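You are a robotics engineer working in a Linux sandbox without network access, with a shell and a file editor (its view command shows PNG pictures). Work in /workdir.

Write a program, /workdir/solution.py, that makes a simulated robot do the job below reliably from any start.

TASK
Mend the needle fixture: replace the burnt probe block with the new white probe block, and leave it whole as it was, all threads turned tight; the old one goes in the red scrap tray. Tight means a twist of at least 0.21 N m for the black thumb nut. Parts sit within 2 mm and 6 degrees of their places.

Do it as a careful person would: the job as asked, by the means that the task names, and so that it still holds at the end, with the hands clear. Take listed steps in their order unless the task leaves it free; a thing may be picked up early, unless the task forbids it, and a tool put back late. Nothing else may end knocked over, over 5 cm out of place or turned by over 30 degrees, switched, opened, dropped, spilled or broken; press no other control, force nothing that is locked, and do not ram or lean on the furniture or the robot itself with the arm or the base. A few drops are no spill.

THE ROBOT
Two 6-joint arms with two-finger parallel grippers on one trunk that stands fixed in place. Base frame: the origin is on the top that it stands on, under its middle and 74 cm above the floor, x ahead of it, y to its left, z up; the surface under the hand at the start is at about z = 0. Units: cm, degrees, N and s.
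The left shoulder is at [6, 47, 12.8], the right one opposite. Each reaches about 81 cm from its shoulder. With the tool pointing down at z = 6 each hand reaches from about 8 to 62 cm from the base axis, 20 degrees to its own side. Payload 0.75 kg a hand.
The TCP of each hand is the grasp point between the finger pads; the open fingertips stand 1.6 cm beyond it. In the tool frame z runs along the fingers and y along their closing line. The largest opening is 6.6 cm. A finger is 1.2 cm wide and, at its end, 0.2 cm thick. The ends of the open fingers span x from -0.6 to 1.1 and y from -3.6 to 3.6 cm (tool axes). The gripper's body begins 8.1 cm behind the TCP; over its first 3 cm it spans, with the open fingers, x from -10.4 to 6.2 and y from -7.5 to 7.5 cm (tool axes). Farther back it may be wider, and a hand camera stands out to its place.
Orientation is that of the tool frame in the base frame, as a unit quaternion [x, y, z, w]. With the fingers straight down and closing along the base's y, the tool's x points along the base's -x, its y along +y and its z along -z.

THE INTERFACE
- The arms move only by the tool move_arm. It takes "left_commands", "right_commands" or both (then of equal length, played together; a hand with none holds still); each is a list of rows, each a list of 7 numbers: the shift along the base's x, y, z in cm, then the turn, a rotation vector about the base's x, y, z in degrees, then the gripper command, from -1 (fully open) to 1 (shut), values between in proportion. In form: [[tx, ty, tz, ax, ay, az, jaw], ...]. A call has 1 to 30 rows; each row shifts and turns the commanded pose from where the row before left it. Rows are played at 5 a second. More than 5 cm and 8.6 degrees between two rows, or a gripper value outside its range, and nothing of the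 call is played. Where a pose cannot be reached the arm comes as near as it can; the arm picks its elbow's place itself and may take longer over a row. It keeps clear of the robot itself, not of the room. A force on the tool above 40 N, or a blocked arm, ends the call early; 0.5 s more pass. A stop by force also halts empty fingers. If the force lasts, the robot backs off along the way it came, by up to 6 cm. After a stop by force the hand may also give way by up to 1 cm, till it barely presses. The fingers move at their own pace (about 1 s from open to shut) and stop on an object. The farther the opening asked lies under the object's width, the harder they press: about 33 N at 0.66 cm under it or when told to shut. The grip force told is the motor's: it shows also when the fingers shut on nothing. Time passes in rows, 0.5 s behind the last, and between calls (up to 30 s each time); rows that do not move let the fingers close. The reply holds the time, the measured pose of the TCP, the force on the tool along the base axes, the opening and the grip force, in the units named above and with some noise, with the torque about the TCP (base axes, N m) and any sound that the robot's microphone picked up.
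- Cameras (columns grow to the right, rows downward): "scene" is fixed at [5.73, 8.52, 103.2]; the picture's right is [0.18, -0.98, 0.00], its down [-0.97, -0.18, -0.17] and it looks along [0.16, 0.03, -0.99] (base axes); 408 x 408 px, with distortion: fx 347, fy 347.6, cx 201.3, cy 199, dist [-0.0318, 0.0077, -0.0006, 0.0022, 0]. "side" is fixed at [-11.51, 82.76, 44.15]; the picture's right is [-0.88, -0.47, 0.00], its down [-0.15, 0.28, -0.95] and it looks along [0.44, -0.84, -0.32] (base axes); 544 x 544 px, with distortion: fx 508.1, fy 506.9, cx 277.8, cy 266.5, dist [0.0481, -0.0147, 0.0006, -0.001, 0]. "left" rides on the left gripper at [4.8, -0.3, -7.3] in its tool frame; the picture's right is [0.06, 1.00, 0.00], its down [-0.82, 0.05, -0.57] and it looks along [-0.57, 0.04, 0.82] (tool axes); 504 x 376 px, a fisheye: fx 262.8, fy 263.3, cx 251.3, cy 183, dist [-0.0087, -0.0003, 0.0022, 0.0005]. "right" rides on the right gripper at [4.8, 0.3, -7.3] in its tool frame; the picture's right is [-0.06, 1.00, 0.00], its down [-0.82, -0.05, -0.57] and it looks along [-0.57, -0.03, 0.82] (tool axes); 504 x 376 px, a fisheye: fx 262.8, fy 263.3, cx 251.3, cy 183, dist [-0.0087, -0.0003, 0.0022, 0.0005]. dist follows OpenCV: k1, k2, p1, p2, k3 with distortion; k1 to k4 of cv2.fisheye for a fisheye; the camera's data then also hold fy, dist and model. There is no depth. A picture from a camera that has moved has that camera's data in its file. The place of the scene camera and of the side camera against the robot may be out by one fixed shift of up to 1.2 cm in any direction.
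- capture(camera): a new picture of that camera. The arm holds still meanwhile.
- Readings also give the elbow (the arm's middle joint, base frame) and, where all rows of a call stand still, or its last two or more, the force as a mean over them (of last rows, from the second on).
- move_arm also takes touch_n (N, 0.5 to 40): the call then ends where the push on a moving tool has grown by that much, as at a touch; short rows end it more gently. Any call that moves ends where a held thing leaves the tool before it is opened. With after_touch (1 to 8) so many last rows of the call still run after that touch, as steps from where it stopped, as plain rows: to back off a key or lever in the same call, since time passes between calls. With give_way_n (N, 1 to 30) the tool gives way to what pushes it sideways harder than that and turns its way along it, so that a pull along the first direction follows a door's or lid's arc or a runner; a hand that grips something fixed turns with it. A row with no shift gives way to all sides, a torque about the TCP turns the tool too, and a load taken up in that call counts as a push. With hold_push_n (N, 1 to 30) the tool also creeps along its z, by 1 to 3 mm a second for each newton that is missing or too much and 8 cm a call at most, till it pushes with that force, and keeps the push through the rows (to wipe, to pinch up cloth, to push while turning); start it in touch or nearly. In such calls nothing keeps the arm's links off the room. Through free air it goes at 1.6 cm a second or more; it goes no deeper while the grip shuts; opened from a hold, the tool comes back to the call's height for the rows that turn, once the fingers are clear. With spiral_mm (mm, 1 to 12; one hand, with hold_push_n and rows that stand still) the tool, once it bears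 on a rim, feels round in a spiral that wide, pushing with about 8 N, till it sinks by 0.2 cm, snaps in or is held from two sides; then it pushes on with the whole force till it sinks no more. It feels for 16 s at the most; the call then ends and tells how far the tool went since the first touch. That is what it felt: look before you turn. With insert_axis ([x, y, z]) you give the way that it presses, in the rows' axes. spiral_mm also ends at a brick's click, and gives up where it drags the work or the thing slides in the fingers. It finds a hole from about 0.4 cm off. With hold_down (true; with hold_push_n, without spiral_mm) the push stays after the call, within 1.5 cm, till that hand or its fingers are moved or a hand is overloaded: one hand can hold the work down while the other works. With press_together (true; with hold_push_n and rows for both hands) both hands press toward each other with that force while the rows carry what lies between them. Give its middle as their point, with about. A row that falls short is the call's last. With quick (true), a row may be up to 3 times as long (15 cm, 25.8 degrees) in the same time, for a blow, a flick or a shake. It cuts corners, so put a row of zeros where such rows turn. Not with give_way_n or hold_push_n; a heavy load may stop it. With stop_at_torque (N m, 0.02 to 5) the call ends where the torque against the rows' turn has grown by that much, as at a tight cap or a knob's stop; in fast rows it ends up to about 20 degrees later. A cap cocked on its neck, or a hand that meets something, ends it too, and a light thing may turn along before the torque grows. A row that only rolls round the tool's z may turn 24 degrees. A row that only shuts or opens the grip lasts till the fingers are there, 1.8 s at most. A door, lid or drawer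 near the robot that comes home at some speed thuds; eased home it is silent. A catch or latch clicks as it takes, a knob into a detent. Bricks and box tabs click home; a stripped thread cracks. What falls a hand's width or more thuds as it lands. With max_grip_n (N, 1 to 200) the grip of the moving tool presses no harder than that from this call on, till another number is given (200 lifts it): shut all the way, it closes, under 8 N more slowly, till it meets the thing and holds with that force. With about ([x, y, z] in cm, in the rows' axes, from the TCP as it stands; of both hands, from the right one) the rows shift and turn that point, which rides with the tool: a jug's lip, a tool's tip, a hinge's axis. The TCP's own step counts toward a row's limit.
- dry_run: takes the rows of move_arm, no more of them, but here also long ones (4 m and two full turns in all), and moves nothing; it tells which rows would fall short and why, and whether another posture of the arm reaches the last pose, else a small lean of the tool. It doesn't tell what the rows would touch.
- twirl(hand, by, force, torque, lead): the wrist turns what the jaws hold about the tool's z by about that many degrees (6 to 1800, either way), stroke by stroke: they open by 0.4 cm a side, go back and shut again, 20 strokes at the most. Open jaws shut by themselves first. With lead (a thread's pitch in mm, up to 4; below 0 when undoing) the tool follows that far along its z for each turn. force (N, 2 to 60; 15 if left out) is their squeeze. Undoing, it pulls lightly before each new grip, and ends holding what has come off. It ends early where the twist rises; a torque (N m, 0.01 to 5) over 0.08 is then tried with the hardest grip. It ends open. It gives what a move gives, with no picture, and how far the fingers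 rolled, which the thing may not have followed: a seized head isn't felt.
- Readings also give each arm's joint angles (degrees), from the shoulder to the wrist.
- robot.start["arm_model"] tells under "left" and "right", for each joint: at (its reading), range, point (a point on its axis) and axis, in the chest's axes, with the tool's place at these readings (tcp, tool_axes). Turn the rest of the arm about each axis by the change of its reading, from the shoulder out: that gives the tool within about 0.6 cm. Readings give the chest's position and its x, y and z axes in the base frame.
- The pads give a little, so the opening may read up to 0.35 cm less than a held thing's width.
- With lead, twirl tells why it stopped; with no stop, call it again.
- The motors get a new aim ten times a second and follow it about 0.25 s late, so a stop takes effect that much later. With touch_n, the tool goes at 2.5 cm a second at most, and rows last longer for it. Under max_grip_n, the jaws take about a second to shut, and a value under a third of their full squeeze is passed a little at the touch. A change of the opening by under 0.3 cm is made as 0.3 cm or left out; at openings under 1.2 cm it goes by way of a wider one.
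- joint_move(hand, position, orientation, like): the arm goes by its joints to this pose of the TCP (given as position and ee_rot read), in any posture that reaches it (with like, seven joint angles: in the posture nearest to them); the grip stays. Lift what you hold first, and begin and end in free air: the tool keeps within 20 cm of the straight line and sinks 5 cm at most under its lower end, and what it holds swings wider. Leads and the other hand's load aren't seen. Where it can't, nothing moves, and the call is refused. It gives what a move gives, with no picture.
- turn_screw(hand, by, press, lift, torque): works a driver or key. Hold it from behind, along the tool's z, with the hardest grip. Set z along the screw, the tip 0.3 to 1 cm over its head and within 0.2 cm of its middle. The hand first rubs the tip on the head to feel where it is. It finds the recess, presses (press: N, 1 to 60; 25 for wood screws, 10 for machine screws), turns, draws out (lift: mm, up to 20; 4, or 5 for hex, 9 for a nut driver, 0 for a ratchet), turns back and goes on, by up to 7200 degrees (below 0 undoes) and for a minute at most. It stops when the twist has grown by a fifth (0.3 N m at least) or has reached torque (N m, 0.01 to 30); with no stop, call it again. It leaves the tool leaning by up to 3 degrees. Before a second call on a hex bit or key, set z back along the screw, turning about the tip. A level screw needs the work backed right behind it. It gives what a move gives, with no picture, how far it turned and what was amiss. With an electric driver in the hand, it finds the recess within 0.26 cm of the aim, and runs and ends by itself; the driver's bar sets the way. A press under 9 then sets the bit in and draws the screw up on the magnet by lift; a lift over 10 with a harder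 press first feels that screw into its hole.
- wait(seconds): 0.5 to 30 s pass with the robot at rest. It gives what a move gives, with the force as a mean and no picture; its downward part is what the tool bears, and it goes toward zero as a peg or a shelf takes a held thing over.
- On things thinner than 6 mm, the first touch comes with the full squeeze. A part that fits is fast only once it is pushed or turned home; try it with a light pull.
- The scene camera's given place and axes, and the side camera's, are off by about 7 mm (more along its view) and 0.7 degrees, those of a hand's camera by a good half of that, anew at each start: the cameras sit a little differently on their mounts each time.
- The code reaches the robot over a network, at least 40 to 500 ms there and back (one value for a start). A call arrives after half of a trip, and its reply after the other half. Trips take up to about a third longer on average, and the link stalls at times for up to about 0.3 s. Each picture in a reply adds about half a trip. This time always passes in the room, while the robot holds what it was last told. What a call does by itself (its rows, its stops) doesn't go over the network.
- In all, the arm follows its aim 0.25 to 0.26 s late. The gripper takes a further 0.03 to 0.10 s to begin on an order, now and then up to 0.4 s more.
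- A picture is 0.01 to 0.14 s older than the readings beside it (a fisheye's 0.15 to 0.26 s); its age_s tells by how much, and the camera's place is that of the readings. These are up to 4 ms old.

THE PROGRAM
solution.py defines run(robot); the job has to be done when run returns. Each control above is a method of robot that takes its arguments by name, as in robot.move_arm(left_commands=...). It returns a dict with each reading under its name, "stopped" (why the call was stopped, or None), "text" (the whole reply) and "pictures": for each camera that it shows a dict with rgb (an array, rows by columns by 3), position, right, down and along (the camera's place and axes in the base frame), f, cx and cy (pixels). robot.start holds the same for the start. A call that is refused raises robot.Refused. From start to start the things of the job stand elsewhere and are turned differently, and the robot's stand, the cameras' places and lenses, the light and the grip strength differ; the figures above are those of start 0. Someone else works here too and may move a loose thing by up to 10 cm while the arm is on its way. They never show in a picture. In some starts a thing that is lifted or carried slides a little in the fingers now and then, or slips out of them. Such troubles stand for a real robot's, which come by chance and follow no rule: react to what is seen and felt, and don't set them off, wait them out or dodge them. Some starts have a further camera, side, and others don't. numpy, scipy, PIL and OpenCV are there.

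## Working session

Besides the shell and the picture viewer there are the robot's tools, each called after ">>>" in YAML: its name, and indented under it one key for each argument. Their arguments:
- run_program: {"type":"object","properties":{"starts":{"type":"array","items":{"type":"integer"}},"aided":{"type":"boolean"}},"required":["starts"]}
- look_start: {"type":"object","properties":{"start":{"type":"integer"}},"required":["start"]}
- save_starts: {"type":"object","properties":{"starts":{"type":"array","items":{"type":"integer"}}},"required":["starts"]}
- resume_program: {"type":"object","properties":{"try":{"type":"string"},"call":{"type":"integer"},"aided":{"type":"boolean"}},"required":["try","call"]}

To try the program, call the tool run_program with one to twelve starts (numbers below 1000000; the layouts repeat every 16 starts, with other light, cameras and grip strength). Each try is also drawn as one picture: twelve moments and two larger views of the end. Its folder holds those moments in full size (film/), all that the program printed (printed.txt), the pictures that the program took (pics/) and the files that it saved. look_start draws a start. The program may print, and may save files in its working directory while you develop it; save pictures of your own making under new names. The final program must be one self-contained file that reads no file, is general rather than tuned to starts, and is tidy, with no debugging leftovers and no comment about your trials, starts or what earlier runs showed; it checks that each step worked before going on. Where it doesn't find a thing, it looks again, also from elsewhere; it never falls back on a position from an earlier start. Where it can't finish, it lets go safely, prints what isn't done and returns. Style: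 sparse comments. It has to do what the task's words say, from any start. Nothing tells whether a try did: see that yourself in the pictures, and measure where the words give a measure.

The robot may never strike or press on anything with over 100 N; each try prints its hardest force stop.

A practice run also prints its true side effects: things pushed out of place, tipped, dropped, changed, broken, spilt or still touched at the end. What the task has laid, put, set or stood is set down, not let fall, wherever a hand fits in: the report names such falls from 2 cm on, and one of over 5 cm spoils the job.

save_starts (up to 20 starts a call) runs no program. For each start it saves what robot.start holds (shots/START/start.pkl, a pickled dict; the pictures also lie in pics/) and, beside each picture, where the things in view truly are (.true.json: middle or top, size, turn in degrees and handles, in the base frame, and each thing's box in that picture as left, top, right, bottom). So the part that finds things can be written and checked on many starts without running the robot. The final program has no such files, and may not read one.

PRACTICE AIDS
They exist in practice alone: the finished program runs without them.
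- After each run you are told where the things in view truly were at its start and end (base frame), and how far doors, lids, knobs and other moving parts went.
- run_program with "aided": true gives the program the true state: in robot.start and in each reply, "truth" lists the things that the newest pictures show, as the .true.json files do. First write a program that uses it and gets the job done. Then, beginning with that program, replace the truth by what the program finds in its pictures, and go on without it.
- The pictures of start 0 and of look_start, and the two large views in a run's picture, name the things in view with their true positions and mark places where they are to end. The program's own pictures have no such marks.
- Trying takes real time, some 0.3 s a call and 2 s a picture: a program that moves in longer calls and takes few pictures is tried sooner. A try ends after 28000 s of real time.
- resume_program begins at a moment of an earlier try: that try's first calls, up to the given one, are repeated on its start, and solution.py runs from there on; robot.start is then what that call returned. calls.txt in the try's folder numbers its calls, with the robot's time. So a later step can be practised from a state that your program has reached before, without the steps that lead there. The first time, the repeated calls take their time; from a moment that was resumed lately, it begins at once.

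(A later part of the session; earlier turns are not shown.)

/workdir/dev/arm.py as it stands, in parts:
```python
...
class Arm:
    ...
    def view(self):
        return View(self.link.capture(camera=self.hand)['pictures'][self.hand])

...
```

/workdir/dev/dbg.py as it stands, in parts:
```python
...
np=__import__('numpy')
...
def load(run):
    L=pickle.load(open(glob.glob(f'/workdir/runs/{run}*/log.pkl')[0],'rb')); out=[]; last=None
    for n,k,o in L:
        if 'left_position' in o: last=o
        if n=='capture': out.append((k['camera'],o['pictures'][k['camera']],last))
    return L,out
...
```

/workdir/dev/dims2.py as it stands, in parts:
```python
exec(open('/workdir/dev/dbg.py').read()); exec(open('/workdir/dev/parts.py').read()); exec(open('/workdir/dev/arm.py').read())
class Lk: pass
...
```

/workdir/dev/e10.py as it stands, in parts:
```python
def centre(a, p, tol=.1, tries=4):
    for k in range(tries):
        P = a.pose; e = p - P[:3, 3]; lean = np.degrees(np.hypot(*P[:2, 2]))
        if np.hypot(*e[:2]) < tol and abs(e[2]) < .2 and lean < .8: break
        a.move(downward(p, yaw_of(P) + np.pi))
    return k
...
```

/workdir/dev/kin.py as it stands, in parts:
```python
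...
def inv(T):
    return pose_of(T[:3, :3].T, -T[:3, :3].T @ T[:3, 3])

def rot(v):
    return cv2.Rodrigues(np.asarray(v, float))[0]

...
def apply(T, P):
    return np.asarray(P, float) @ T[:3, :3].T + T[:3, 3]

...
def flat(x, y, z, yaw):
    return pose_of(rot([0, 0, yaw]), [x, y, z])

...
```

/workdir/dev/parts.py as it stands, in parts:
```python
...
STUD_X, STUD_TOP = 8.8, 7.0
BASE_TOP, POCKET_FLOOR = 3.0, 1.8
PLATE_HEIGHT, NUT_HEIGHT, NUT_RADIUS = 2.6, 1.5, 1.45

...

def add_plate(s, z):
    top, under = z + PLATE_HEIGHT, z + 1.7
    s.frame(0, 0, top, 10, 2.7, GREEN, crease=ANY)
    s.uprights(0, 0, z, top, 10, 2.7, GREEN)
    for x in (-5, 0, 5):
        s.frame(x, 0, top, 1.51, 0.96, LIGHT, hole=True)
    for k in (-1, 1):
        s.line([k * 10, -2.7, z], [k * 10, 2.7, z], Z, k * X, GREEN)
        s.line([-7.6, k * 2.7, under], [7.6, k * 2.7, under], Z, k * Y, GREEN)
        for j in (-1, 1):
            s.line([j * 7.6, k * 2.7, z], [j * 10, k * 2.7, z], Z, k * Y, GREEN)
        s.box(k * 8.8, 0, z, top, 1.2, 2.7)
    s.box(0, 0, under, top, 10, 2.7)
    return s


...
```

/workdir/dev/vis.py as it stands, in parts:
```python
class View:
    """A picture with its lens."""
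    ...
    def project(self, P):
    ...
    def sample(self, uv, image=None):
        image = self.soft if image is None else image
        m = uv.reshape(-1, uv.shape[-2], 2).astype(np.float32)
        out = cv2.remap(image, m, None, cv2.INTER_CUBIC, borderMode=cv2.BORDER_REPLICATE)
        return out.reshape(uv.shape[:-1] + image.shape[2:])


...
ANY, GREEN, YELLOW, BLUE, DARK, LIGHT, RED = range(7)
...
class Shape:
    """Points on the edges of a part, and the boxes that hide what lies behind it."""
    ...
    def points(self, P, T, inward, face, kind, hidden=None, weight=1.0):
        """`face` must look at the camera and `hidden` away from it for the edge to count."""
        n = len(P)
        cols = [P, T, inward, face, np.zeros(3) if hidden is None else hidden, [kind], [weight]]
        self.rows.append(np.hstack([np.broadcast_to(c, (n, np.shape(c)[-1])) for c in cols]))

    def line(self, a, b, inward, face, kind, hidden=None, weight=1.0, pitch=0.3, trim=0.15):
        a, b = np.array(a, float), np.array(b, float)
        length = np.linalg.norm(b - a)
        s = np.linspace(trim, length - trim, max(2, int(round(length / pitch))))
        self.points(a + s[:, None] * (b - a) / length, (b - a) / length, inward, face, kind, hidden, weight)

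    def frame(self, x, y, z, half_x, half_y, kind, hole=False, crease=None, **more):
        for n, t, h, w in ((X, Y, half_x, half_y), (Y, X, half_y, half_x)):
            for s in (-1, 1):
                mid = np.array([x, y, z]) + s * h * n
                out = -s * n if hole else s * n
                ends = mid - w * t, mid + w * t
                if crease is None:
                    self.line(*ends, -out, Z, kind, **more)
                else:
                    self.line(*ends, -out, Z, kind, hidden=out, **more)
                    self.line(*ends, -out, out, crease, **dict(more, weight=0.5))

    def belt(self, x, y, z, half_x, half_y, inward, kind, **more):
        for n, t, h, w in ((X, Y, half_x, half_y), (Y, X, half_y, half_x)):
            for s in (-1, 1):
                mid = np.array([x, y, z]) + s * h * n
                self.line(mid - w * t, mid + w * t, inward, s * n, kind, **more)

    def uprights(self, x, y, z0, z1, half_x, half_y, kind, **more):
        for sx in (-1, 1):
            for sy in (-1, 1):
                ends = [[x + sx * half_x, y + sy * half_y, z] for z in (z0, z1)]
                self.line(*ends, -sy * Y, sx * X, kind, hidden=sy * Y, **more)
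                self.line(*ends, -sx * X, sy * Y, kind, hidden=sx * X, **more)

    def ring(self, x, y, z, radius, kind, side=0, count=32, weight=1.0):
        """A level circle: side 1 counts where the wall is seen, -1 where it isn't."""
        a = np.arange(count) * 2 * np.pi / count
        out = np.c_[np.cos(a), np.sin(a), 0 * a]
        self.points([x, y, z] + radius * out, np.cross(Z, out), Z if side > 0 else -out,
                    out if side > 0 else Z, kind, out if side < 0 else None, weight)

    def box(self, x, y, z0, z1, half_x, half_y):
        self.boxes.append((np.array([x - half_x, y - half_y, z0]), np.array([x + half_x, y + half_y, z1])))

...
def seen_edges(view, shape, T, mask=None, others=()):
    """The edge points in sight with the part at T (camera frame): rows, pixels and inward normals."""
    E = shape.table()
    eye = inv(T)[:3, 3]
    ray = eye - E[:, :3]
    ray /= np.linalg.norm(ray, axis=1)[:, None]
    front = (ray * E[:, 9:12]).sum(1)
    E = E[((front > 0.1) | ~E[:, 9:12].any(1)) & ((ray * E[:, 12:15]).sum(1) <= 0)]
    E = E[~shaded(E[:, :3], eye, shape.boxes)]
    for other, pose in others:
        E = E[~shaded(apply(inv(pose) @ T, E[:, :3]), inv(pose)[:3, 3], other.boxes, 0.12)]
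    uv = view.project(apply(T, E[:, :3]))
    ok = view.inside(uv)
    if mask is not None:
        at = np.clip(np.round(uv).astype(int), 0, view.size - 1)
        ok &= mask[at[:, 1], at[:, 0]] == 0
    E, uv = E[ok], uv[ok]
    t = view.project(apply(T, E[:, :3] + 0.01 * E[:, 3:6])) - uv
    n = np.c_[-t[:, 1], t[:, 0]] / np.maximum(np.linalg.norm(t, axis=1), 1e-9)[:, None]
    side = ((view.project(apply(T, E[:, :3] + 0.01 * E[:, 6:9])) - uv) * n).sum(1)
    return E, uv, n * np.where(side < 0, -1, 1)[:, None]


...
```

View /workdir/tmp/a.png

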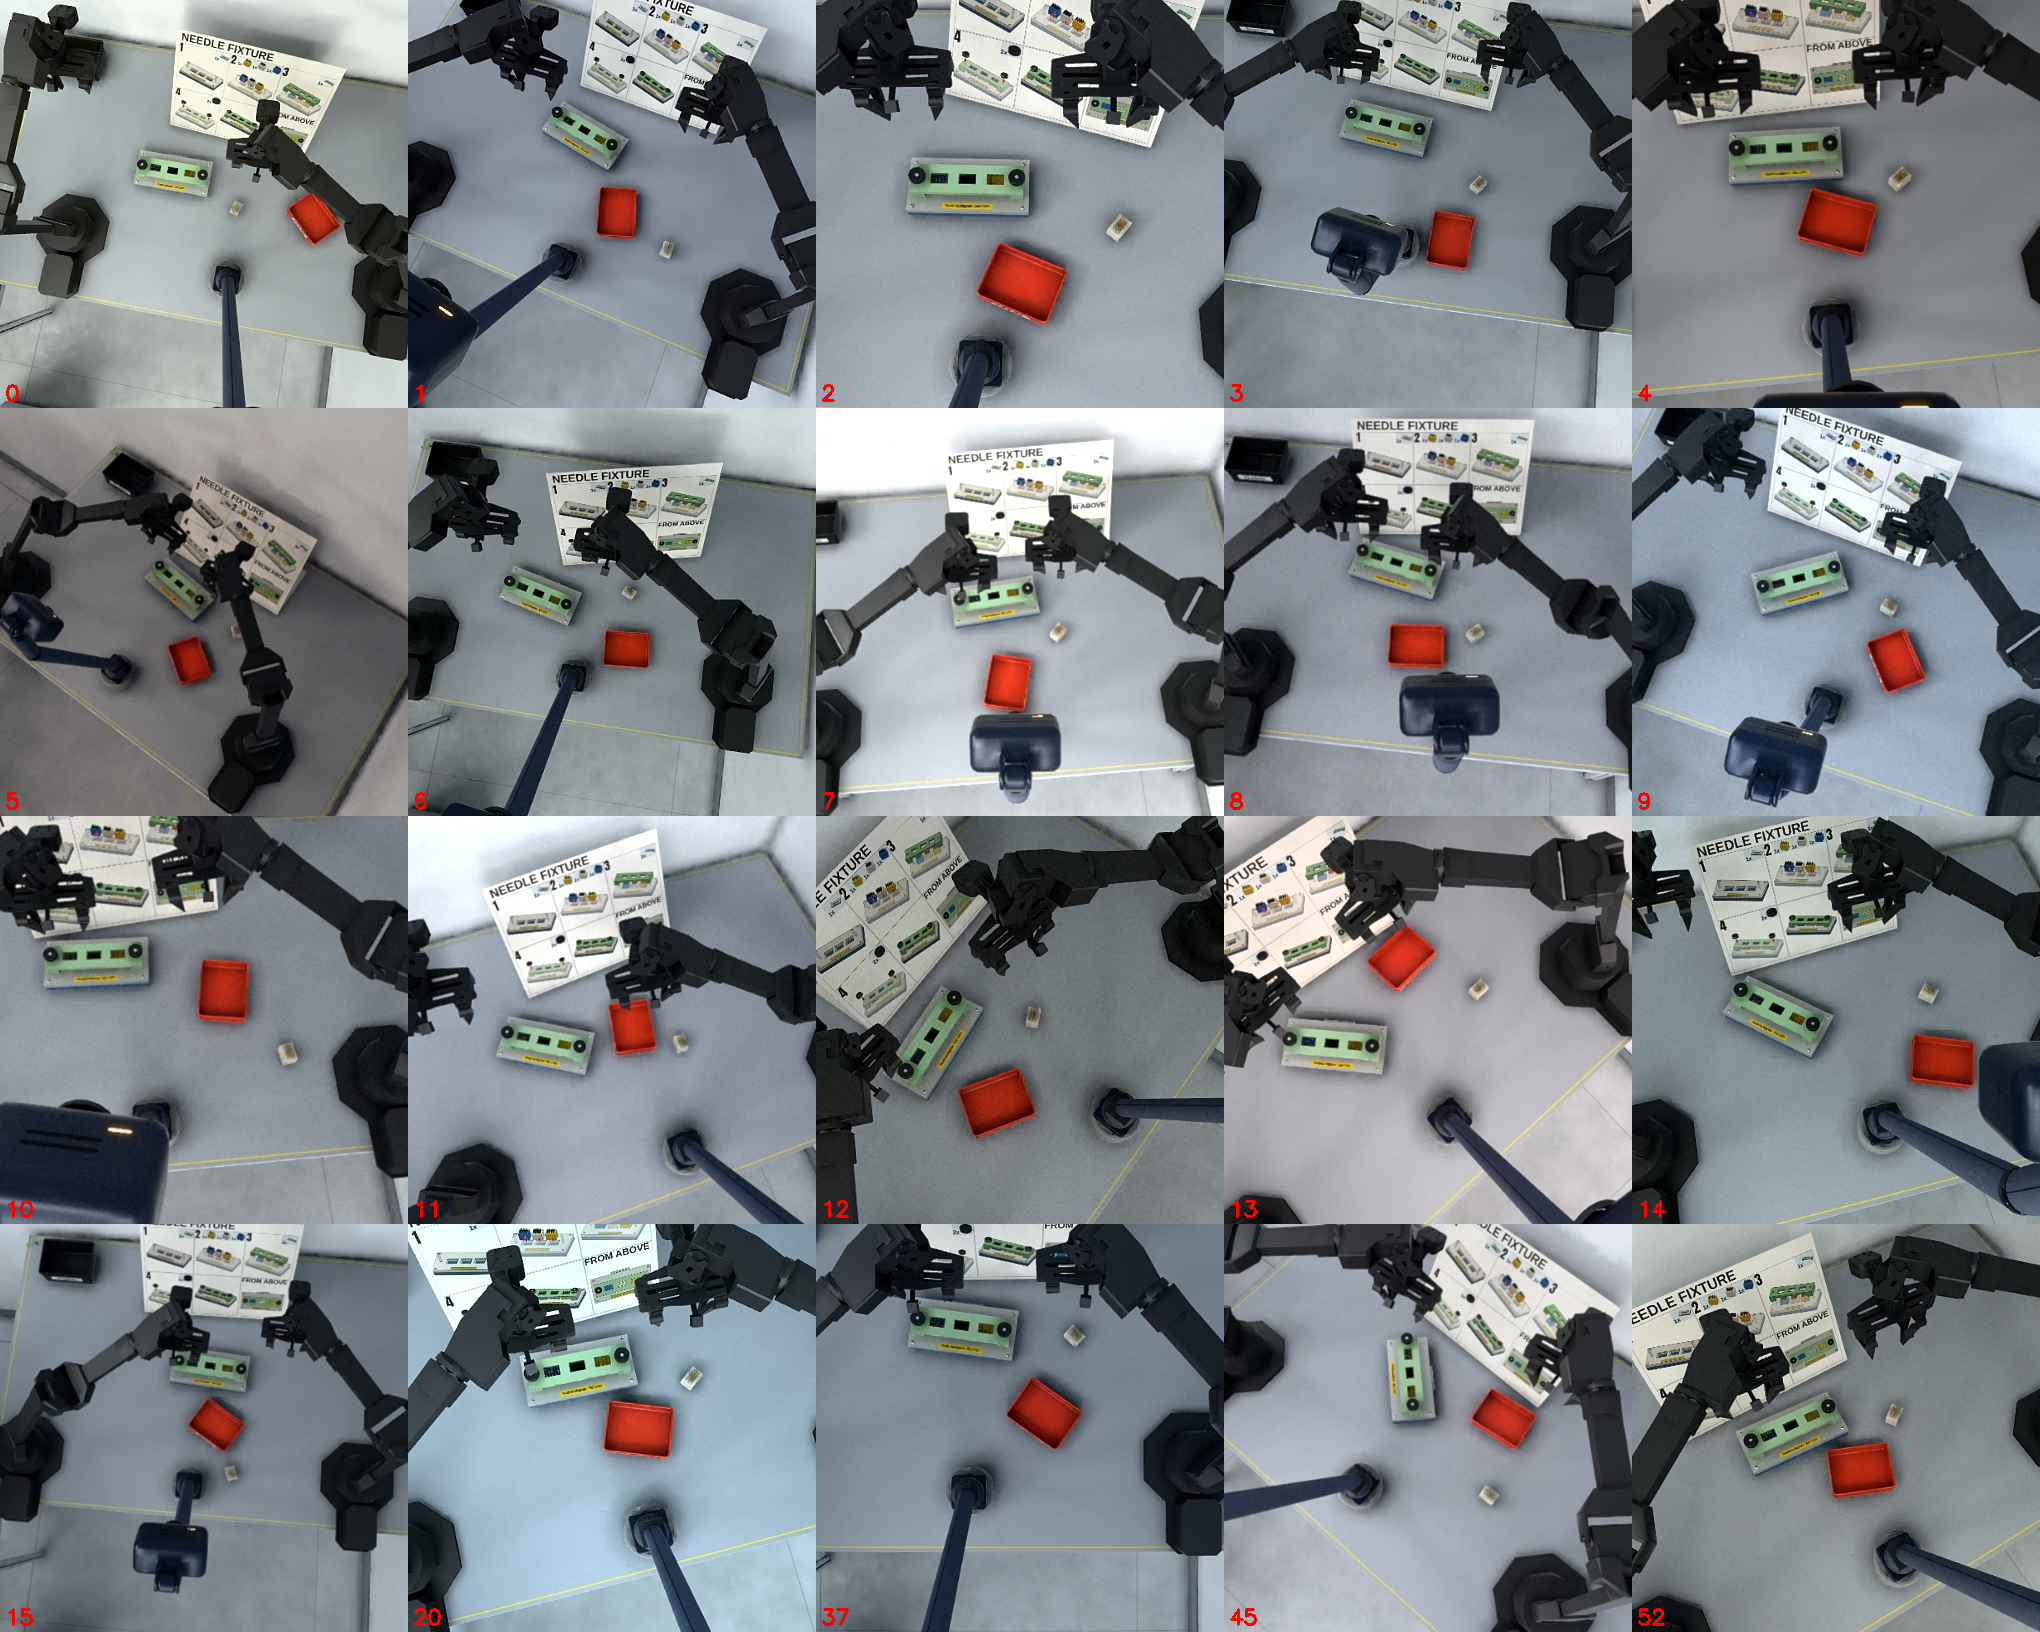

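```bash
cd /workdir/dev; mkdir -p old; cp vis.py parts.py arm.py kin.py old/
python3 - <<'E'
s=open('vis.py').read()
s=s.replace("self.line(*ends, -out, out, crease, **dict(more, weight=0.5))","self.line(*ends, -out, out - 0.15 * Z, crease, **dict(more, weight=0.5))")
s=s.replace("def belt(self, x, y, z, half_x, half_y, inward, kind, **more):","def belt(self, x, y, z, half_x, half_y, inward, kind, slant=0.0, **more):")
s=s.replace("self.line(mid - w * t, mid + w * t, inward, s * n, kind, **more)","self.line(mid - w * t, mid + w * t, inward, s * n - slant * Z, kind, **more)")
s=s.replace("E = E[((front > 0.1) | ~E[:, 9:12].any(1)) & ((ray * E[:, 12:15]).sum(1) <= 0)]","E = E[(front >= 0) & ((ray * E[:, 12:15]).sum(1) <= 0)]")
open('vis.py','w').write(s)
p=open('parts.py').read()
head=p[:p.index('def add_plate')]
head=head.replace("PLATE_HEIGHT, NUT_HEIGHT, NUT_RADIUS = 2.6, 1.5, 1.45","PLATE_HEIGHT, BLOCK_HEIGHT, NUT_HEIGHT, NUT_RADIUS, BORE = 2.6, 2.7, 1.6, 1.46, 0.425\nNUT_SEAT = BASE_TOP + PLATE_HEIGHT")
p=head+'''def add_plate(s, z, bores=(-1, 1)):
    top, under = z + PLATE_HEIGHT, z + 1.7
    s.frame(0, 0, top, 10, 2.7, GREEN, crease=ANY)
    s.uprights(0, 0, z, top, 10, 2.7, GREEN)
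    for x in (-5, 0, 5):
        s.frame(x, 0, top, 1.51, 0.96, LIGHT, hole=True)
    for k in bores:
        s.ring(k * STUD_X, 0, top, BORE, DARK, count=16)
    for k in (-1, 1):
        s.line([k * 10, -2.7, z], [k * 10, 2.7, z], Z, k * X, GREEN)
        s.line([-7.6, k * 2.7, under], [7.6, k * 2.7, under], Z, k * Y, GREEN)
        for j in (-1, 1):
            s.line([j * 7.6, k * 2.7, z], [j * 10, k * 2.7, z], Z, k * Y, GREEN)
        s.box(k * STUD_X, 0, z, top, 1.2, 2.7)
    s.box(0, 0, under, top, 10, 2.7)
    return s


def nut_shape():
    s = Shape()
    s.ring(0, 0, NUT_HEIGHT, NUT_RADIUS, DARK, -1, count=48)
    s.ring(0, 0, 0.6, NUT_RADIUS, DARK, 1, count=48)
    s.ring(0, 0, NUT_HEIGHT, BORE, DARK, count=20)
    s.box(0, 0, 0.62, NUT_HEIGHT, 1.0, 1.0)
    s.hull = [(np.array([-1.4, -1.4, 0.3]), np.array([1.4, 1.4, NUT_HEIGHT]))]
    return s


def block_shape():
    s = Shape()
    s.frame(0, 0, BLOCK_HEIGHT, 1.8, 1.3, ANY, crease=ANY, pitch=0.15)
    s.uprights(0, 0, 0, BLOCK_HEIGHT, 1.8, 1.3, ANY, pitch=0.2)
    s.belt(0, 0, 0, 1.8, 1.3, Z, ANY, pitch=0.15)
    s.box(0, 0, 0, BLOCK_HEIGHT, 1.8, 1.3)
    s.box(0, 0, BLOCK_HEIGHT, 4.1, 1.4, 0.75)
    return s


def tray_shape():
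    s = Shape()
    s.frame(0, 0, 2.8, 6.5, 5, RED, crease=None, trim=1.2)
    return s


def fixture_shape(plate):
    s = Shape()
    s.frame(0, 0, BASE_TOP, 11, 5.2, ANY)
    s.belt(0, 0, POCKET_FLOOR, 11, 5.2, -Z, BLUE, 0.1)
    s.belt(0, 0, 0, 11, 5.2, Z, BLUE, 0.1, weight=0.3)
    s.frame(0, -4.18, BASE_TOP, 4.57, 0.53, YELLOW)
    s.box(0, 0, 0, BASE_TOP, 11, 5.2)
    for k in (-1, 1):
        for j in (-1, 1):
            s.ring(k * 9.98, j * 4.29, 3.28, 0.12, DARK, count=8)
        if plate:
            s.box(k * STUD_X, 0, NUT_SEAT + 0.3, 8.1, 1.4, 1.4)
        else:
            s.frame(k * 5, 0, 4.49, 1.8, 1.3, YELLOW if k > 0 else BLUE, crease=ANY)
            s.box(k * 5, 0, BASE_TOP, 4.49, 1.8, 1.3)
            s.box(k * 5, 0, 4.5, 5.9, 1.3, 0.75)
            s.box(k * STUD_X, 0, BASE_TOP, STUD_TOP, 0.3, 0.3)
    if plate:
        return add_plate(s, BASE_TOP, ())
    s.box(0, 0, BASE_TOP, 4.5, 1.8, 1.3)
    s.box(0, 0, 4.5, 5.9, 1.3, 0.75)
    return s
'''
open('parts.py','w').write(p)
E
cat > find.py <<'E'
CELL = 0.25


def chart(view, eye, centre, half, z, mask=None):
    """The plane at height z seen from above: log colour against the table's, where it is in sight, and the points."""
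    steps = np.arange(-half, half + CELL / 2, CELL)
    P = np.stack(np.meshgrid(centre[0] + steps, centre[1] + steps, [z], indexing='xy'), -1)[:, :, 0]
    Q = apply(inv(eye), P)
    uv = view.project(Q)
    seen = view.inside(uv, 1) & (Q[..., 2] > 1)
    log = np.log(view.soft + 12)
    grey = (np.ptp(log, axis=2) < 0.4) & (log[..., 1] > 4.2)
    if mask is not None:
        seen &= view.sample(uv, mask) == 0
    return view.sample(uv, log) - np.median(log[grey] if grey.any() else log[0], axis=0), seen, P


def ramp(x, low, high):
    return np.clip((x - low) / (high - low), 0, 1)


def green(c):
    return ramp(np.minimum(c[..., 1] - c[..., 0], c[..., 1] - c[..., 2]), 0.03, 0.1)


def red(c):
    return ramp(c[..., 0] - c[..., 1], 0.5, 0.9)


def yellow(c):
    return ramp(c[..., :2].min(-1) - c[..., 2], 0.4, 0.9)


def blue(c):
    return ramp(c[..., 2] - c[..., 0], 0.4, 0.9)


def cream(c):
    return ramp(c[..., :2].min(-1) - c[..., 2], 0.03, 0.2) * ramp(c[..., 1], -0.7, -0.4) * (1 - red(c))


def brown(c):
    return ramp(-c[..., 1], 0.2, 0.6) * (1 - red(c))


def black(c):
    return ramp(-c.max(-1), 0.2, 0.7)


def unlike_table(c):
    return np.maximum(ramp(np.abs(c.mean(-1) + 0.08), 0.25, 0.6), ramp(np.ptp(c, axis=-1), 0.1, 0.25))


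def stencil(boxes, yaw, reach):
    """Mean over the first box, less the ones that follow; a box is x, y and its half sizes."""
    steps = np.arange(-round(reach / CELL), round(reach / CELL) + 1) * CELL
    P = np.stack(np.meshgrid(steps, steps), -1) @ rot([0, 0, yaw])[:2, :2]
    inside = [np.all(np.abs(P - b[:2]) <= b[2:], -1) for b in np.array(boxes, float)]
    k = (inside[0] & ~np.any(inside[1:], 0)).astype(np.float32)
    return k / k.sum()


def search(view, eye, pattern, centre, radius, mask=None, keep=3):
    """Likely poses of a thing on the table, best first, each with its score."""
    height, reach, yaws, terms = pattern
    c, seen, P = chart(view, eye, centre, radius + reach, height, mask)
    maps = [np.where(seen, tint(c), 0 if gain > 0 else 0.3).astype(np.float32) for gain, tint, _ in terms]
    scores = np.array([sum(gain * cv2.filter2D(m, -1, stencil(boxes, yaw, reach)) for m, (gain, _, boxes) in zip(maps, terms))
                       for yaw in yaws])
    best = scores.max(0).astype(np.float32)
    best[np.linalg.norm(P[..., :2] - centre[:2], axis=-1) > radius] = -1
    tops = np.argwhere((best == cv2.dilate(best, np.ones((15, 15)))) & (best > 0.1))
    tops = sorted(map(tuple, tops), key=lambda i: -best[i])[:keep]
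    return [(flat(*P[i][:2], 0, yaws[scores[(slice(None),) + i].argmax()]), best[i]) for i in tops]


def turns(span, step):
    return np.radians(np.arange(0, span, step))


WINDOWS = [(x, 0, 1.6, 1.1) for x in (-5, 0, 5)]
PLATE_TERMS = [(1, green, [(0, 0, 10, 2.7)] + WINDOWS), (-0.5, green, [(0, 0, 12, 4.7), (0, 0, 10.3, 3)])]
SHUT_PATTERN = 5.3, 13, turns(360, 4), PLATE_TERMS + [(0.5, yellow, [(0, -4.8, 5, 2)])]
OPEN_PATTERN = 4.0, 9, turns(360, 6), [(0.5, blue, [(-5, 0, 1.8, 1.3)]), (0.5, yellow, [(5, 0, 1.8, 1.3)]),
                                       (0.8, yellow, [(0, -4.2, 4.6, 1.2)])]
PLATE_PATTERN = 2.6, 13, turns(180, 4), PLATE_TERMS
TRAY_PATTERN = 2.4, 10.5, turns(180, 6), [(1, red, [(0, 0, 6.5, 5)]), (-0.5, red, [(0, 0, 8, 6.5), (0, 0, 6.5, 5)])]
AROUND = -0.7, unlike_table, [(0, 0, 4.5, 4.5), (0, 0, 3, 3)]
WHITE_PATTERN = 2.7, 5, [0], [(1, cream, [(0, 0, 1.3, 1.3)]), AROUND]
BURNT_PATTERN = 2.4, 5, [0], [(1, brown, [(0, 0, 1.4, 1.4)]), AROUND]
NUT_PATTERN = 1.4, 4, [0], [(1, black, [(0, 0, 1.1, 1.1)]), (-0.7, unlike_table, [(0, 0, 3, 3), (0, 0, 2, 2)])]
E
cat > /workdir/tmp/s1.py <<'E'
exec(open('/workdir/dev/dbg.py').read())
for f in ('parts','find'): exec(open(f'/workdir/dev/{f}.py').read())
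def yaw_of(T): return np.arctan2(T[1,0],T[0,0])
for s in range(56):
    st=pickle.load(open(f'/workdir/shots/{s}/start.pkl','rb')); v=View(st['pictures']['scene'])
    T={t['name']:t for t in json.load(open(glob.glob(f'/workdir/shots/{s}/pics/*scene.true.json')[0]))['things'] if 'centre' in t}
    out=[];t0=time.time()
    for name,pat,sym in (('green guide plate',SHUT_PATTERN,360),('red scrap tray',TRAY_PATTERN,180),('white probe block',WHITE_PATTERN,0)):
        c=search(v,v.given,pat,np.array([25.,0]),42)
        if not c or name not in T: out.append('none'); continue
        e=c[0][0][:2,3]-T[name]['centre'][:2]; dy=(np.degrees(yaw_of(c[0][0]))-T[name]['yaw']+sym/2)%sym-sym/2 if sym else 0
        out.append(f"{e[0]:5.1f} {e[1]:5.1f} {dy:4.0f} {np.array([x[1] for x in c])!s:17}")
    print(s,' | '.join(out),round(time.time()-t0,1),np.round(st['left_position']),np.round(st['right_position']))
E
python3 /workdir/tmp/s1.py
```

```text
0   1.1   0.8    2 [0.98 0.24 0.23]  |   1.4   0.6   -2 [0.92]            |  38.3 -17.6    0 [0.67 0.6  0.57]  3.7 [38. 44. 29.] [29. -1. 22.]
1  -0.6  -1.3    1 [1.   0.26 0.25]  |  -0.4  -0.9    0 [0.96]            |  -0.2  -0.6    0 [0.72 0.51 0.49]  3.9 [31. 17. 25.] [ 37. -20.  22.]
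2   0.9   0.2    2 [0.97 0.23 0.2 ]  |   0.8   0.0   -2 [0.94]            |   1.3  -0.6    0 [0.74 0.47 0.44]  3.5 [34. 10. 25.] [ 31. -17.  28.]
3   0.3   0.2    1 [1.   0.32 0.29]  |   0.2   0.2    2 [0.95]            |   0.4   0.2    0 [0.71 0.62 0.55]  4.1 [32. 15. 22.] [ 37. -20.  22.]
4   0.1   0.7    0 [0.98 0.36 0.35]  |   0.4   0.6    3 [0.94]            |   0.6   0.9    0 [0.69 0.66 0.56]  4.0 [32. 15. 25.] [ 33. -14.  22.]
5  -3.3  -0.2   -2 [0.99 0.24 0.23]  |  -3.2   0.3   -1 [0.95]            |  12.5  -0.9    0 [0.72 0.65 0.55]  4.1 [35.  7. 22.] [ 31. -17.  25.]
6   0.4   1.0    0 [1.02 0.26 0.25]  |   0.5   0.9    2 [0.96]            |   0.6   1.1    0 [0.65 0.63 0.52]  4.3 [29. 20. 29.] [28. -6. 26.]
7  -0.8  -1.5   -0 [0.95 0.17 0.17]  |  -0.3  -1.5    1 [0.95]            |  -0.2  -1.3    0 [0.74 0.55 0.53]  3.2 [28.  9. 27.] [ 33. -14.  24.]
8  -0.4  -0.2   -2 [0.98 0.25 0.22]  |  -0.8  -0.2    2 [0.93]            |  -0.6  -0.2    0 [0.76 0.62 0.53]  3.5 [28. 22. 31.] [29.  0. 22.]
9  -2.6  -0.7    0 [0.97 0.26 0.26]  |  -2.2  -0.7    3 [0.95]            |  -2.4  -0.6    0 [0.74 0.5  0.49]  3.9 [35. 31. 27.] [34. -8. 22.]
10  -0.1   0.9    0 [0.97 0.3  0.3 ]  |  -0.4   0.7   -3 [0.91]            |  -0.6   0.7    0 [0.77 0.51 0.45]  4.3 [33. 13. 22.] [ 33. -13.  26.]
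11  -0.9   0.5    0 [1.  0.2 0.2]     |  -0.8   0.5   -2 [0.92]            |  -0.5   0.6    0 [0.74 0.52 0.48]  3.6 [31. 35. 35.] [29.  0. 22.]
12   0.3  -1.1   -0 [1.   0.34 0.24]  |   0.5  -1.0    0 [0.96]            |   0.6  -1.1    0 [0.68 0.58 0.49]  3.3 [33. 26. 22.] [29. -5. 27.]
13  -1.9  -0.1   -1 [0.98 0.2  0.19]  |  -2.0   0.2    1 [0.95]            |  -1.8   0.1    0 [0.71 0.61 0.49]  4.5 [33. 13. 22.] [ 33. -13.  25.]
14   0.8   1.2   -1 [1.   0.35 0.35]  |   0.9   1.1    3 [0.91]            |   1.5   0.9    0 [0.82 0.53 0.51]  4.5 [40. 32. 25.] [35. -5. 22.]
15   1.0   0.5    2 [0.94 0.31 0.28]  |   1.2   0.6    1 [0.95]            |  51.0  -5.3    0 [0.59 0.55 0.5 ]  3.6 [29.  4. 27.] [ 36. -22.  22.]
16   0.6   1.0    2 [0.96 0.33 0.3 ]  |   0.6   0.6   -2 [0.94]            |   0.6   0.8    0 [0.68 0.68 0.6 ]  4.8 [36. 36. 30.] [ 40. -47.  20.]
17   2.1  -0.1    1 [0.99 0.3  0.28]  |   2.3  -0.7    0 [0.96]            |   2.2  -0.4    0 [0.66 0.49 0.48]  4.8 [31. 17. 28.] [ 32. -16.  22.]
18   0.2   0.5    2 [0.97]            |   0.1   0.3    4 [0.95]            |   0.3   0.1    0 [0.7  0.54 0.48]  4.7 [34.  9. 22.] [ 31. -17.  26.]
19   0.3  -1.1    1 [0.97 0.29 0.26]  |   0.5  -1.1    2 [0.95]            |   0.4  -1.0    0 [0.73 0.56 0.52]  4.9 [32. 14. 22.] [ 32. -15.  22.]
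20   1.1  -1.5    0 [0.98 0.31 0.31]  |   1.1  -1.4   -3 [0.95]            |   1.1  -1.6    0 [0.71 0.54 0.52]  3.8 [33. 13. 22.] [ 33. -12.  22.]
21   0.2  -1.2    2 [0.98 0.32 0.31]  |   0.6  -1.4   -1 [0.95]            |   0.2  -1.4    0 [0.66 0.56 0.48]  3.3 [34.  8. 22.] [ 29. -21.  30.]
22   0.2  -0.5    0 [0.98]            |   0.5  -0.1    2 [0.95]            |   0.4  -0.4    0 [0.69 0.45 0.43]  3.2 [35. 23. 25.] [29. -2. 26.]
23   0.2   1.2    1 [0.95 0.18 0.18]  |   0.4   1.8    1 [0.96]            |   0.2   1.4    0 [0.7  0.56 0.5 ]  3.3 [28.  9. 27.] [ 32. -16.  25.]
24  -0.1  -0.2   -2 [0.95 0.35 0.34]  |  -0.1   0.1    2 [0.95]            |   0.1   0.0    0 [0.75 0.6  0.51]  4.0 [38. 31. 22.] [29. -1. 22.]
25   1.4  -0.9    0 [1.01 0.31 0.3 ]  |   2.0  -2.2    3 [0.92]            |   2.1  -1.8    0 [0.72 0.62 0.6 ]  3.9 [42. 28. 22.] [35. -5. 22.]
26   0.1  -0.6    0 [0.93 0.32 0.29]  |   0.3  -0.3    3 [0.94]            |   0.7  -0.1    0 [0.6  0.51 0.49]  4.1 [32. 16. 26.] [ 27. -10.  27.]
27  -0.4  -1.8    0 [0.99 0.21 0.21]  |  -0.3  -1.5   -2 [0.91]            |   0.2  -1.4    0 [0.75 0.48 0.46]  3.7 [31. 28. 34.] [29.  1. 22.]
28   0.5   1.2   -0 [0.88 0.67 0.28]  |   0.5   1.5    0 [0.96]            |   0.3   1.2    0 [0.7  0.69 0.52]  3.3 [29. 20. 30.] [29. -3. 22.]
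29   0.1  -0.3   -1 [0.99 0.23 0.2 ]  |   0.0   0.2    1 [0.91]            |   0.4   0.1    0 [0.66 0.56 0.49]  3.7 [32. 16. 22.] [ 32. -16.  22.]
30  -0.9  -1.2   -1 [0.99 0.28 0.28]  |  -0.6  -0.7   -3 [0.95]            |  -0.8  -0.8    0 [0.68 0.59 0.51]  4.2 [29. 20. 31.] [28. -8. 27.]
31   1.0   2.0    2 [0.98 0.28 0.27]  |   1.1   2.1    1 [0.93]            |  51.8  -6.1    0 [0.78 0.6  0.51]  4.5 [35.  6. 22.] [ 35. -23.  22.]
32   0.1  -0.2    2 [0.98 0.26 0.26]  |   0.9  -0.1    4 [0.92]            |   0.6  -0.2    0 [0.76 0.5  0.49]  4.7 [40. 35. 25.] [29. -2. 26.]
33  -0.6  -0.3    1 [1.  0.2 0.2]     |  -0.4   0.1    0 [0.96]            |  -0.8   0.4    0 [0.68 0.5  0.5 ]  4.6 [37. 19. 22.] [ 32. -14.  26.]
34   0.4   1.5    2 [0.96 0.23 0.23]  |   0.6   1.3   -2 [0.94]            |  22.3  -2.1    0 [0.49 0.46 0.44]  3.9 [34. 11. 26.] [ 31. -16.  22.]
35   0.6   1.4    1 [0.94 0.27 0.25]  |   1.0   1.2    2 [0.93]            |   0.9   1.5    0 [0.58 0.5  0.49]  3.7 [34. 11. 25.] [ 33. -12.  22.]
36   0.4   0.2    0 [0.99 0.32 0.31]  |   0.4   0.4   -3 [0.94]            |   0.4   0.2    0 [0.66 0.62 0.53]  4.0 [32. 15. 22.] [ 32. -14.  22.]
37   1.2  -1.0    2 [0.97 0.2  0.19]  |   1.3  -0.9   -1 [0.96]            |   1.2  -0.9    0 [0.75 0.46 0.42]  4.5 [35.  5. 22.] [ 36. -20.  22.]
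38  -1.6   0.0    0 [1.   0.23 0.23]  |  -1.5   0.2    2 [0.95]            |  -1.6   0.3    0 [0.74 0.56 0.49]  4.2 [31. 18. 27.] [35. -6. 22.]
39   0.7  -2.2    1 [0.97 0.28 0.26]  |   0.9  -2.0    1 [0.96]            |   1.0  -2.1    0 [0.69 0.49 0.48]  4.3 [33. 13. 22.] [ 30. -18.  24.]
40   0.6  -0.4   -2 [0.96 0.36 0.24]  |   0.9  -0.2    2 [0.96]            |   0.9   0.0    0 [0.67 0.48 0.47]  3.8 [36. 27. 22.] [35. -6. 22.]
41  -0.6  -0.4    0 [0.97 0.26 0.26]  |  -0.2  -0.2   -3 [0.94]            |  -0.7  -0.1    0 [0.69 0.65 0.49]  5.0 [28. 22. 31.] [35. -8. 22.]
42  -0.6  -0.6    0 [0.93 0.31 0.31]  |  -0.7  -0.3   -3 [0.93]            |  -0.3  -0.3    0 [0.8  0.48 0.44]  3.9 [33. 14. 24.] [ 32. -14.  22.]
43  -1.1  -0.5    0 [1.01 0.28 0.26]  |  -1.3   0.0   -2 [0.83]            |  31.2  -4.9    0 [0.7  0.68 0.53]  4.5 [34. 40. 31.] [29. -1. 22.]
44  -0.2   0.2   -0 [0.97 0.29 0.28]  |  -0.2   0.2    0 [0.96]            |  -0.2  -0.1    0 [0.66 0.59 0.51]  4.3 [34. 24. 22.] [ 34. -10.  22.]
45  -1.1  -1.3   -1 [0.99 0.26 0.25]  |  -1.2  -0.8    1 [0.94]            |  -0.8  -0.6    0 [0.75 0.65 0.56]  3.6 [33. 13. 22.] [ 37. -20.  22.]
46  -0.4  -1.0   -1 [1.   0.28 0.27]  |  -0.1  -0.4   -3 [0.94]            |   0.0  -0.6    0 [0.78 0.51 0.43]  3.6 [28. 22. 32.] [35. -7. 22.]
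47   0.0   1.0    2 [0.96 0.29 0.24]  |   0.4   1.1    1 [0.95]            |   0.5   1.2    0 [0.56 0.48 0.45]  4.4 [35.  7. 25.] [ 34. -24.  25.]
48  -0.9  -0.8    2 [1.01 0.36 0.3 ]  |  -0.6  -0.9   -2 [0.93]            |  -0.7  -0.7    0 [0.73 0.61 0.6 ]  4.7 [33. 35. 30.] [35. -4. 22.]
49   1.1  -0.3    1 [0.95 0.19 0.19]  |   1.3  -0.4    0 [0.96]            |   1.2  -0.1    0 [0.58 0.51 0.48]  4.7 [32. 15. 22.] [ 34. -11.  22.]
50   0.4  -0.3   -2 [0.97 0.17 0.15]  |   0.8  -0.2   -2 [0.95]            |   0.6  -0.1    0 [0.7  0.46 0.43]  4.4 [28.  8. 28.] [ 32. -14.  22.]
51   1.1  -0.6    1 [0.96 0.3  0.28]  |   0.8  -0.3    2 [0.96]            |   1.1  -0.5    0 [0.7  0.58 0.5 ]  4.4 [32. 15. 22.] [ 33. -14.  22.]
52  -2.1  -0.3    0 [0.99 0.32 0.31]  |  -2.4  -0.1   -3 [0.93]            |  -2.1  -0.3    0 [0.77 0.62 0.59]  4.8 [33. 13. 22.] [ 32. -15.  22.]
53   1.0   0.5    2 [0.99 0.22 0.2 ]  |   1.1   0.6   -1 [0.96]            |   1.0   0.6    0 [0.48 0.46 0.44]  4.7 [35.  5. 22.] [ 35. -24.  26.]
54  -0.3  -1.5    0 [1.   0.2  0.14]  |  -0.2  -1.3    2 [0.94]            |  -0.4  -1.4    0 [0.74 0.48 0.48]  3.7 [37. 28. 27.] [34. -8. 22.]
55  -1.5  -1.8    1 [0.97 0.19 0.19]  |  -1.1  -1.5    1 [0.96]            |  -1.2  -1.6    0 [0.68 0.47 0.47]  4.0 [33. 12. 22.] [ 32. -14.  22.]
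```

```bash
cd /workdir/dev; python3 - <<'E'
s=open('find.py').read()
s=s.replace("""AROUND = -0.7, unlike_table, [(0, 0, 4.5, 4.5), (0, 0, 3, 3)]
WHITE_PATTERN = 2.7, 5, [0], [(1, cream, [(0, 0, 1.3, 1.3)]), AROUND]
BURNT_PATTERN = 2.4, 5, [0], [(1, brown, [(0, 0, 1.4, 1.4)]), AROUND]""","""AROUND = [(0, 0, 4.5, 4.5), (0, 0, 3, 3)]
WHITE_PATTERN = 2.7, 5, [0], [(1, cream, [(0, 0, 1.3, 1.3)]), (-1, cream, AROUND), (-0.4, unlike_table, AROUND)]
BURNT_PATTERN = 2.4, 5, [0], [(1, brown, [(0, 0, 1.4, 1.4)]), (-0.7, unlike_table, AROUND)]""")
s=s.replace("np.where(seen, tint(c), 0 if gain > 0 else 0.3)","np.where(seen, tint(c), 0 if gain > 0 else 0.15)")
open('find.py','w').write(s)
E
cat > /workdir/tmp/s2.py <<'E'
exec(open('/workdir/dev/dbg.py').read())
for f in ('parts','find'): exec(open(f'/workdir/dev/{f}.py').read())
for s in range(56):
    st=pickle.load(open(f'/workdir/shots/{s}/start.pkl','rb')); v=View(st['pictures']['scene'])
    T={t['name']:t for t in json.load(open(glob.glob(f'/workdir/shots/{s}/pics/*scene.true.json')[0]))['things'] if 'centre' in t}
    c=search(v,v.given,WHITE_PATTERN,np.array([25.,0]),42)
    print(s,[(np.round(p[:2,3]).tolist(),round(float(x),2),'OK' if np.hypot(*(p[:2,3]-T['white probe block']['centre'][:2]))<4 else 'fix' if np.hypot(*(p[:2,3]-T['green guide plate']['centre'][:2]))<10 else '') for p,x in c])
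E
python3 /workdir/tmp/s2.py
```

```text
0 [([22.0, 1.0], 0.6, 'OK'), ([25.0, 24.0], 0.49, 'fix'), ([46.0, -13.0], 0.47, '')]
1 [([13.0, -24.0], 0.72, 'OK'), ([30.0, 6.0], 0.4, 'fix'), ([31.0, 10.0], 0.39, 'fix')]
2 [([26.0, -24.0], 0.74, 'OK'), ([29.0, 1.0], 0.37, 'fix'), ([29.0, 7.0], 0.35, 'fix')]
3 [([18.0, -17.0], 0.71, 'OK'), ([44.0, -12.0], 0.45, ''), ([62.0, 0.0], 0.42, '')]
4 [([27.0, -15.0], 0.69, 'OK'), ([66.0, -10.0], 0.5, ''), ([48.0, -6.0], 0.45, '')]
5 [([45.0, -22.0], 0.56, ''), ([60.0, -6.0], 0.51, ''), ([59.0, -21.0], 0.49, '')]
6 [([27.0, -11.0], 0.66, 'OK'), ([44.0, -25.0], 0.52, ''), ([56.0, -11.0], 0.48, '')]
7 [([26.0, -14.0], 0.74, 'OK'), ([55.0, -10.0], 0.46, ''), ([32.0, 3.0], 0.44, 'fix')]
8 [([20.0, -6.0], 0.76, 'OK'), ([54.0, -11.0], 0.53, ''), ([32.0, 19.0], 0.41, 'fix')]
9 [([25.0, -8.0], 0.75, 'OK'), ([65.0, 13.0], 0.41, ''), ([58.0, 8.0], 0.39, '')]
10 [([11.0, -27.0], 0.77, 'OK'), ([52.0, -11.0], 0.57, ''), ([32.0, 8.0], 0.39, 'fix')]
11 [([23.0, -8.0], 0.74, 'OK'), ([30.0, 27.0], 0.41, 'fix'), ([28.0, 24.0], 0.39, 'fix')]
12 [([26.0, -8.0], 0.68, 'OK'), ([56.0, -19.0], 0.51, ''), ([35.0, 6.0], 0.4, 'fix')]
13 [([16.0, -24.0], 0.71, 'OK'), ([61.0, -4.0], 0.48, ''), ([26.0, 14.0], 0.41, 'fix')]
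14 [([28.0, -18.0], 0.82, 'OK'), ([52.0, -9.0], 0.52, ''), ([28.0, 21.0], 0.37, 'fix')]
15 [([6.0, -10.0], 0.55, 'OK'), ([56.0, -17.0], 0.48, ''), ([32.0, 1.0], 0.43, 'fix')]
16 [([21.0, 1.0], 0.68, 'OK'), ([44.0, -10.0], 0.52, ''), ([61.0, 1.0], 0.49, '')]
17 [([16.0, -24.0], 0.66, 'OK'), ([34.0, 12.0], 0.43, 'fix'), ([33.0, 7.0], 0.42, 'fix')]
18 [([24.0, -23.0], 0.7, 'OK'), ([46.0, -26.0], 0.42, ''), ([28.0, 2.0], 0.38, 'fix')]
19 [([18.0, -18.0], 0.73, 'OK'), ([56.0, -19.0], 0.51, ''), ([59.0, -4.0], 0.5, '')]
20 [([28.0, -18.0], 0.71, 'OK'), ([49.0, -10.0], 0.44, ''), ([65.0, 3.0], 0.42, '')]
21 [([33.0, -23.0], 0.66, 'OK'), ([49.0, -24.0], 0.47, ''), ([30.0, -1.0], 0.4, 'fix')]
22 [([27.0, -13.0], 0.7, 'OK'), ([19.0, 16.0], 0.41, 'fix'), ([18.0, 12.0], 0.4, 'fix')]
23 [([27.0, -12.0], 0.7, 'OK'), ([56.0, -24.0], 0.54, ''), ([33.0, 1.0], 0.41, 'fix')]
24 [([20.0, -6.0], 0.75, 'OK'), ([52.0, -10.0], 0.52, ''), ([32.0, 18.0], 0.39, 'fix')]
25 [([30.0, -9.0], 0.72, 'OK'), ([47.0, -8.0], 0.54, ''), ([63.0, 0.0], 0.44, '')]
26 [([12.0, -28.0], 0.6, 'OK'), ([32.0, 12.0], 0.42, 'fix'), ([32.0, 7.0], 0.4, 'fix')]
27 [([24.0, -10.0], 0.76, 'OK'), ([31.0, 25.0], 0.4, 'fix'), ([28.0, 20.0], 0.38, 'fix')]
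28 [([26.0, -5.0], 0.7, 'OK'), ([57.0, -20.0], 0.59, ''), ([56.0, -4.0], 0.46, '')]
29 [([18.0, -24.0], 0.66, 'OK'), ([26.0, 12.0], 0.42, 'fix'), ([64.0, 0.0], 0.41, '')]
30 [([26.0, -20.0], 0.68, 'OK'), ([26.0, 18.0], 0.47, 'fix'), ([64.0, 5.0], 0.42, '')]
31 [([56.0, -18.0], 0.57, ''), ([31.0, 2.0], 0.48, 'fix'), ([6.0, -9.0], 0.47, 'OK')]
32 [([21.0, 0.0], 0.76, 'OK'), ([24.0, 23.0], 0.4, 'fix'), ([24.0, 18.0], 0.4, 'fix')]
33 [([13.0, -23.0], 0.68, 'OK'), ([31.0, 12.0], 0.44, 'fix'), ([30.0, 7.0], 0.42, 'fix')]
34 [([46.0, -26.0], 0.5, ''), ([25.0, -22.0], 0.49, 'OK'), ([28.0, 8.0], 0.41, 'fix')]
35 [([19.0, -16.0], 0.58, 'OK'), ([26.0, 12.0], 0.47, 'fix'), ([64.0, 5.0], 0.42, '')]
36 [([27.0, -16.0], 0.66, 'OK'), ([48.0, -8.0], 0.44, ''), ([30.0, 9.0], 0.4, 'fix')]
37 [([34.0, -23.0], 0.75, 'OK'), ([31.0, -2.0], 0.4, 'fix'), ([32.0, 4.0], 0.4, 'fix')]
38 [([25.0, -12.0], 0.74, 'OK'), ([43.0, -28.0], 0.43, ''), ([17.0, 16.0], 0.43, 'fix')]
39 [([28.0, -15.0], 0.69, 'OK'), ([34.0, -3.0], 0.39, 'fix'), ([33.0, 3.0], 0.36, 'fix')]
40 [([21.0, -6.0], 0.67, 'OK'), ([52.0, -8.0], 0.41, ''), ([33.0, 18.0], 0.39, 'fix')]
41 [([27.0, -8.0], 0.7, 'OK'), ([44.0, -6.0], 0.58, ''), ([21.0, 16.0], 0.42, 'fix')]
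42 [([12.0, -28.0], 0.8, 'OK'), ([50.0, -11.0], 0.38, ''), ([31.0, 7.0], 0.36, 'fix')]
43 [([22.0, -9.0], 0.69, 'OK'), ([54.0, -12.0], 0.53, ''), ([30.0, 26.0], 0.46, 'fix')]
44 [([25.0, -6.0], 0.66, 'OK'), ([55.0, -18.0], 0.54, ''), ([33.0, 13.0], 0.43, 'fix')]
45 [([16.0, -25.0], 0.75, 'OK'), ([64.0, 0.0], 0.47, ''), ([26.0, 12.0], 0.41, 'fix')]
46 [([26.0, -19.0], 0.78, 'OK'), ([26.0, 18.0], 0.42, 'fix'), ([49.0, -10.0], 0.39, '')]
47 [([5.0, -10.0], 0.56, 'OK'), ([30.0, 1.0], 0.4, 'fix'), ([30.0, -4.0], 0.4, 'fix')]
48 [([20.0, -0.0], 0.73, 'OK'), ([67.0, -2.0], 0.52, ''), ([42.0, -12.0], 0.5, '')]
49 [([15.0, -24.0], 0.58, 'OK'), ([32.0, 7.0], 0.43, 'fix'), ([33.0, 12.0], 0.41, 'fix')]
50 [([25.0, -24.0], 0.7, 'OK'), ([28.0, 1.0], 0.38, 'fix'), ([28.0, 6.0], 0.37, 'fix')]
51 [([19.0, -18.0], 0.7, 'OK'), ([46.0, -14.0], 0.53, ''), ([64.0, 2.0], 0.48, '')]
52 [([24.0, -16.0], 0.77, 'OK'), ([48.0, -11.0], 0.41, ''), ([64.0, 2.0], 0.38, '')]
53 [([34.0, -21.0], 0.57, 'OK'), ([31.0, 0.0], 0.41, 'fix'), ([32.0, 6.0], 0.4, 'fix')]
54 [([26.0, -14.0], 0.74, 'OK'), ([18.0, 15.0], 0.44, 'fix'), ([59.0, -15.0], 0.42, '')]
55 [([25.0, -15.0], 0.68, 'OK'), ([32.0, -3.0], 0.36, 'fix'), ([31.0, 3.0], 0.31, 'fix')]
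```

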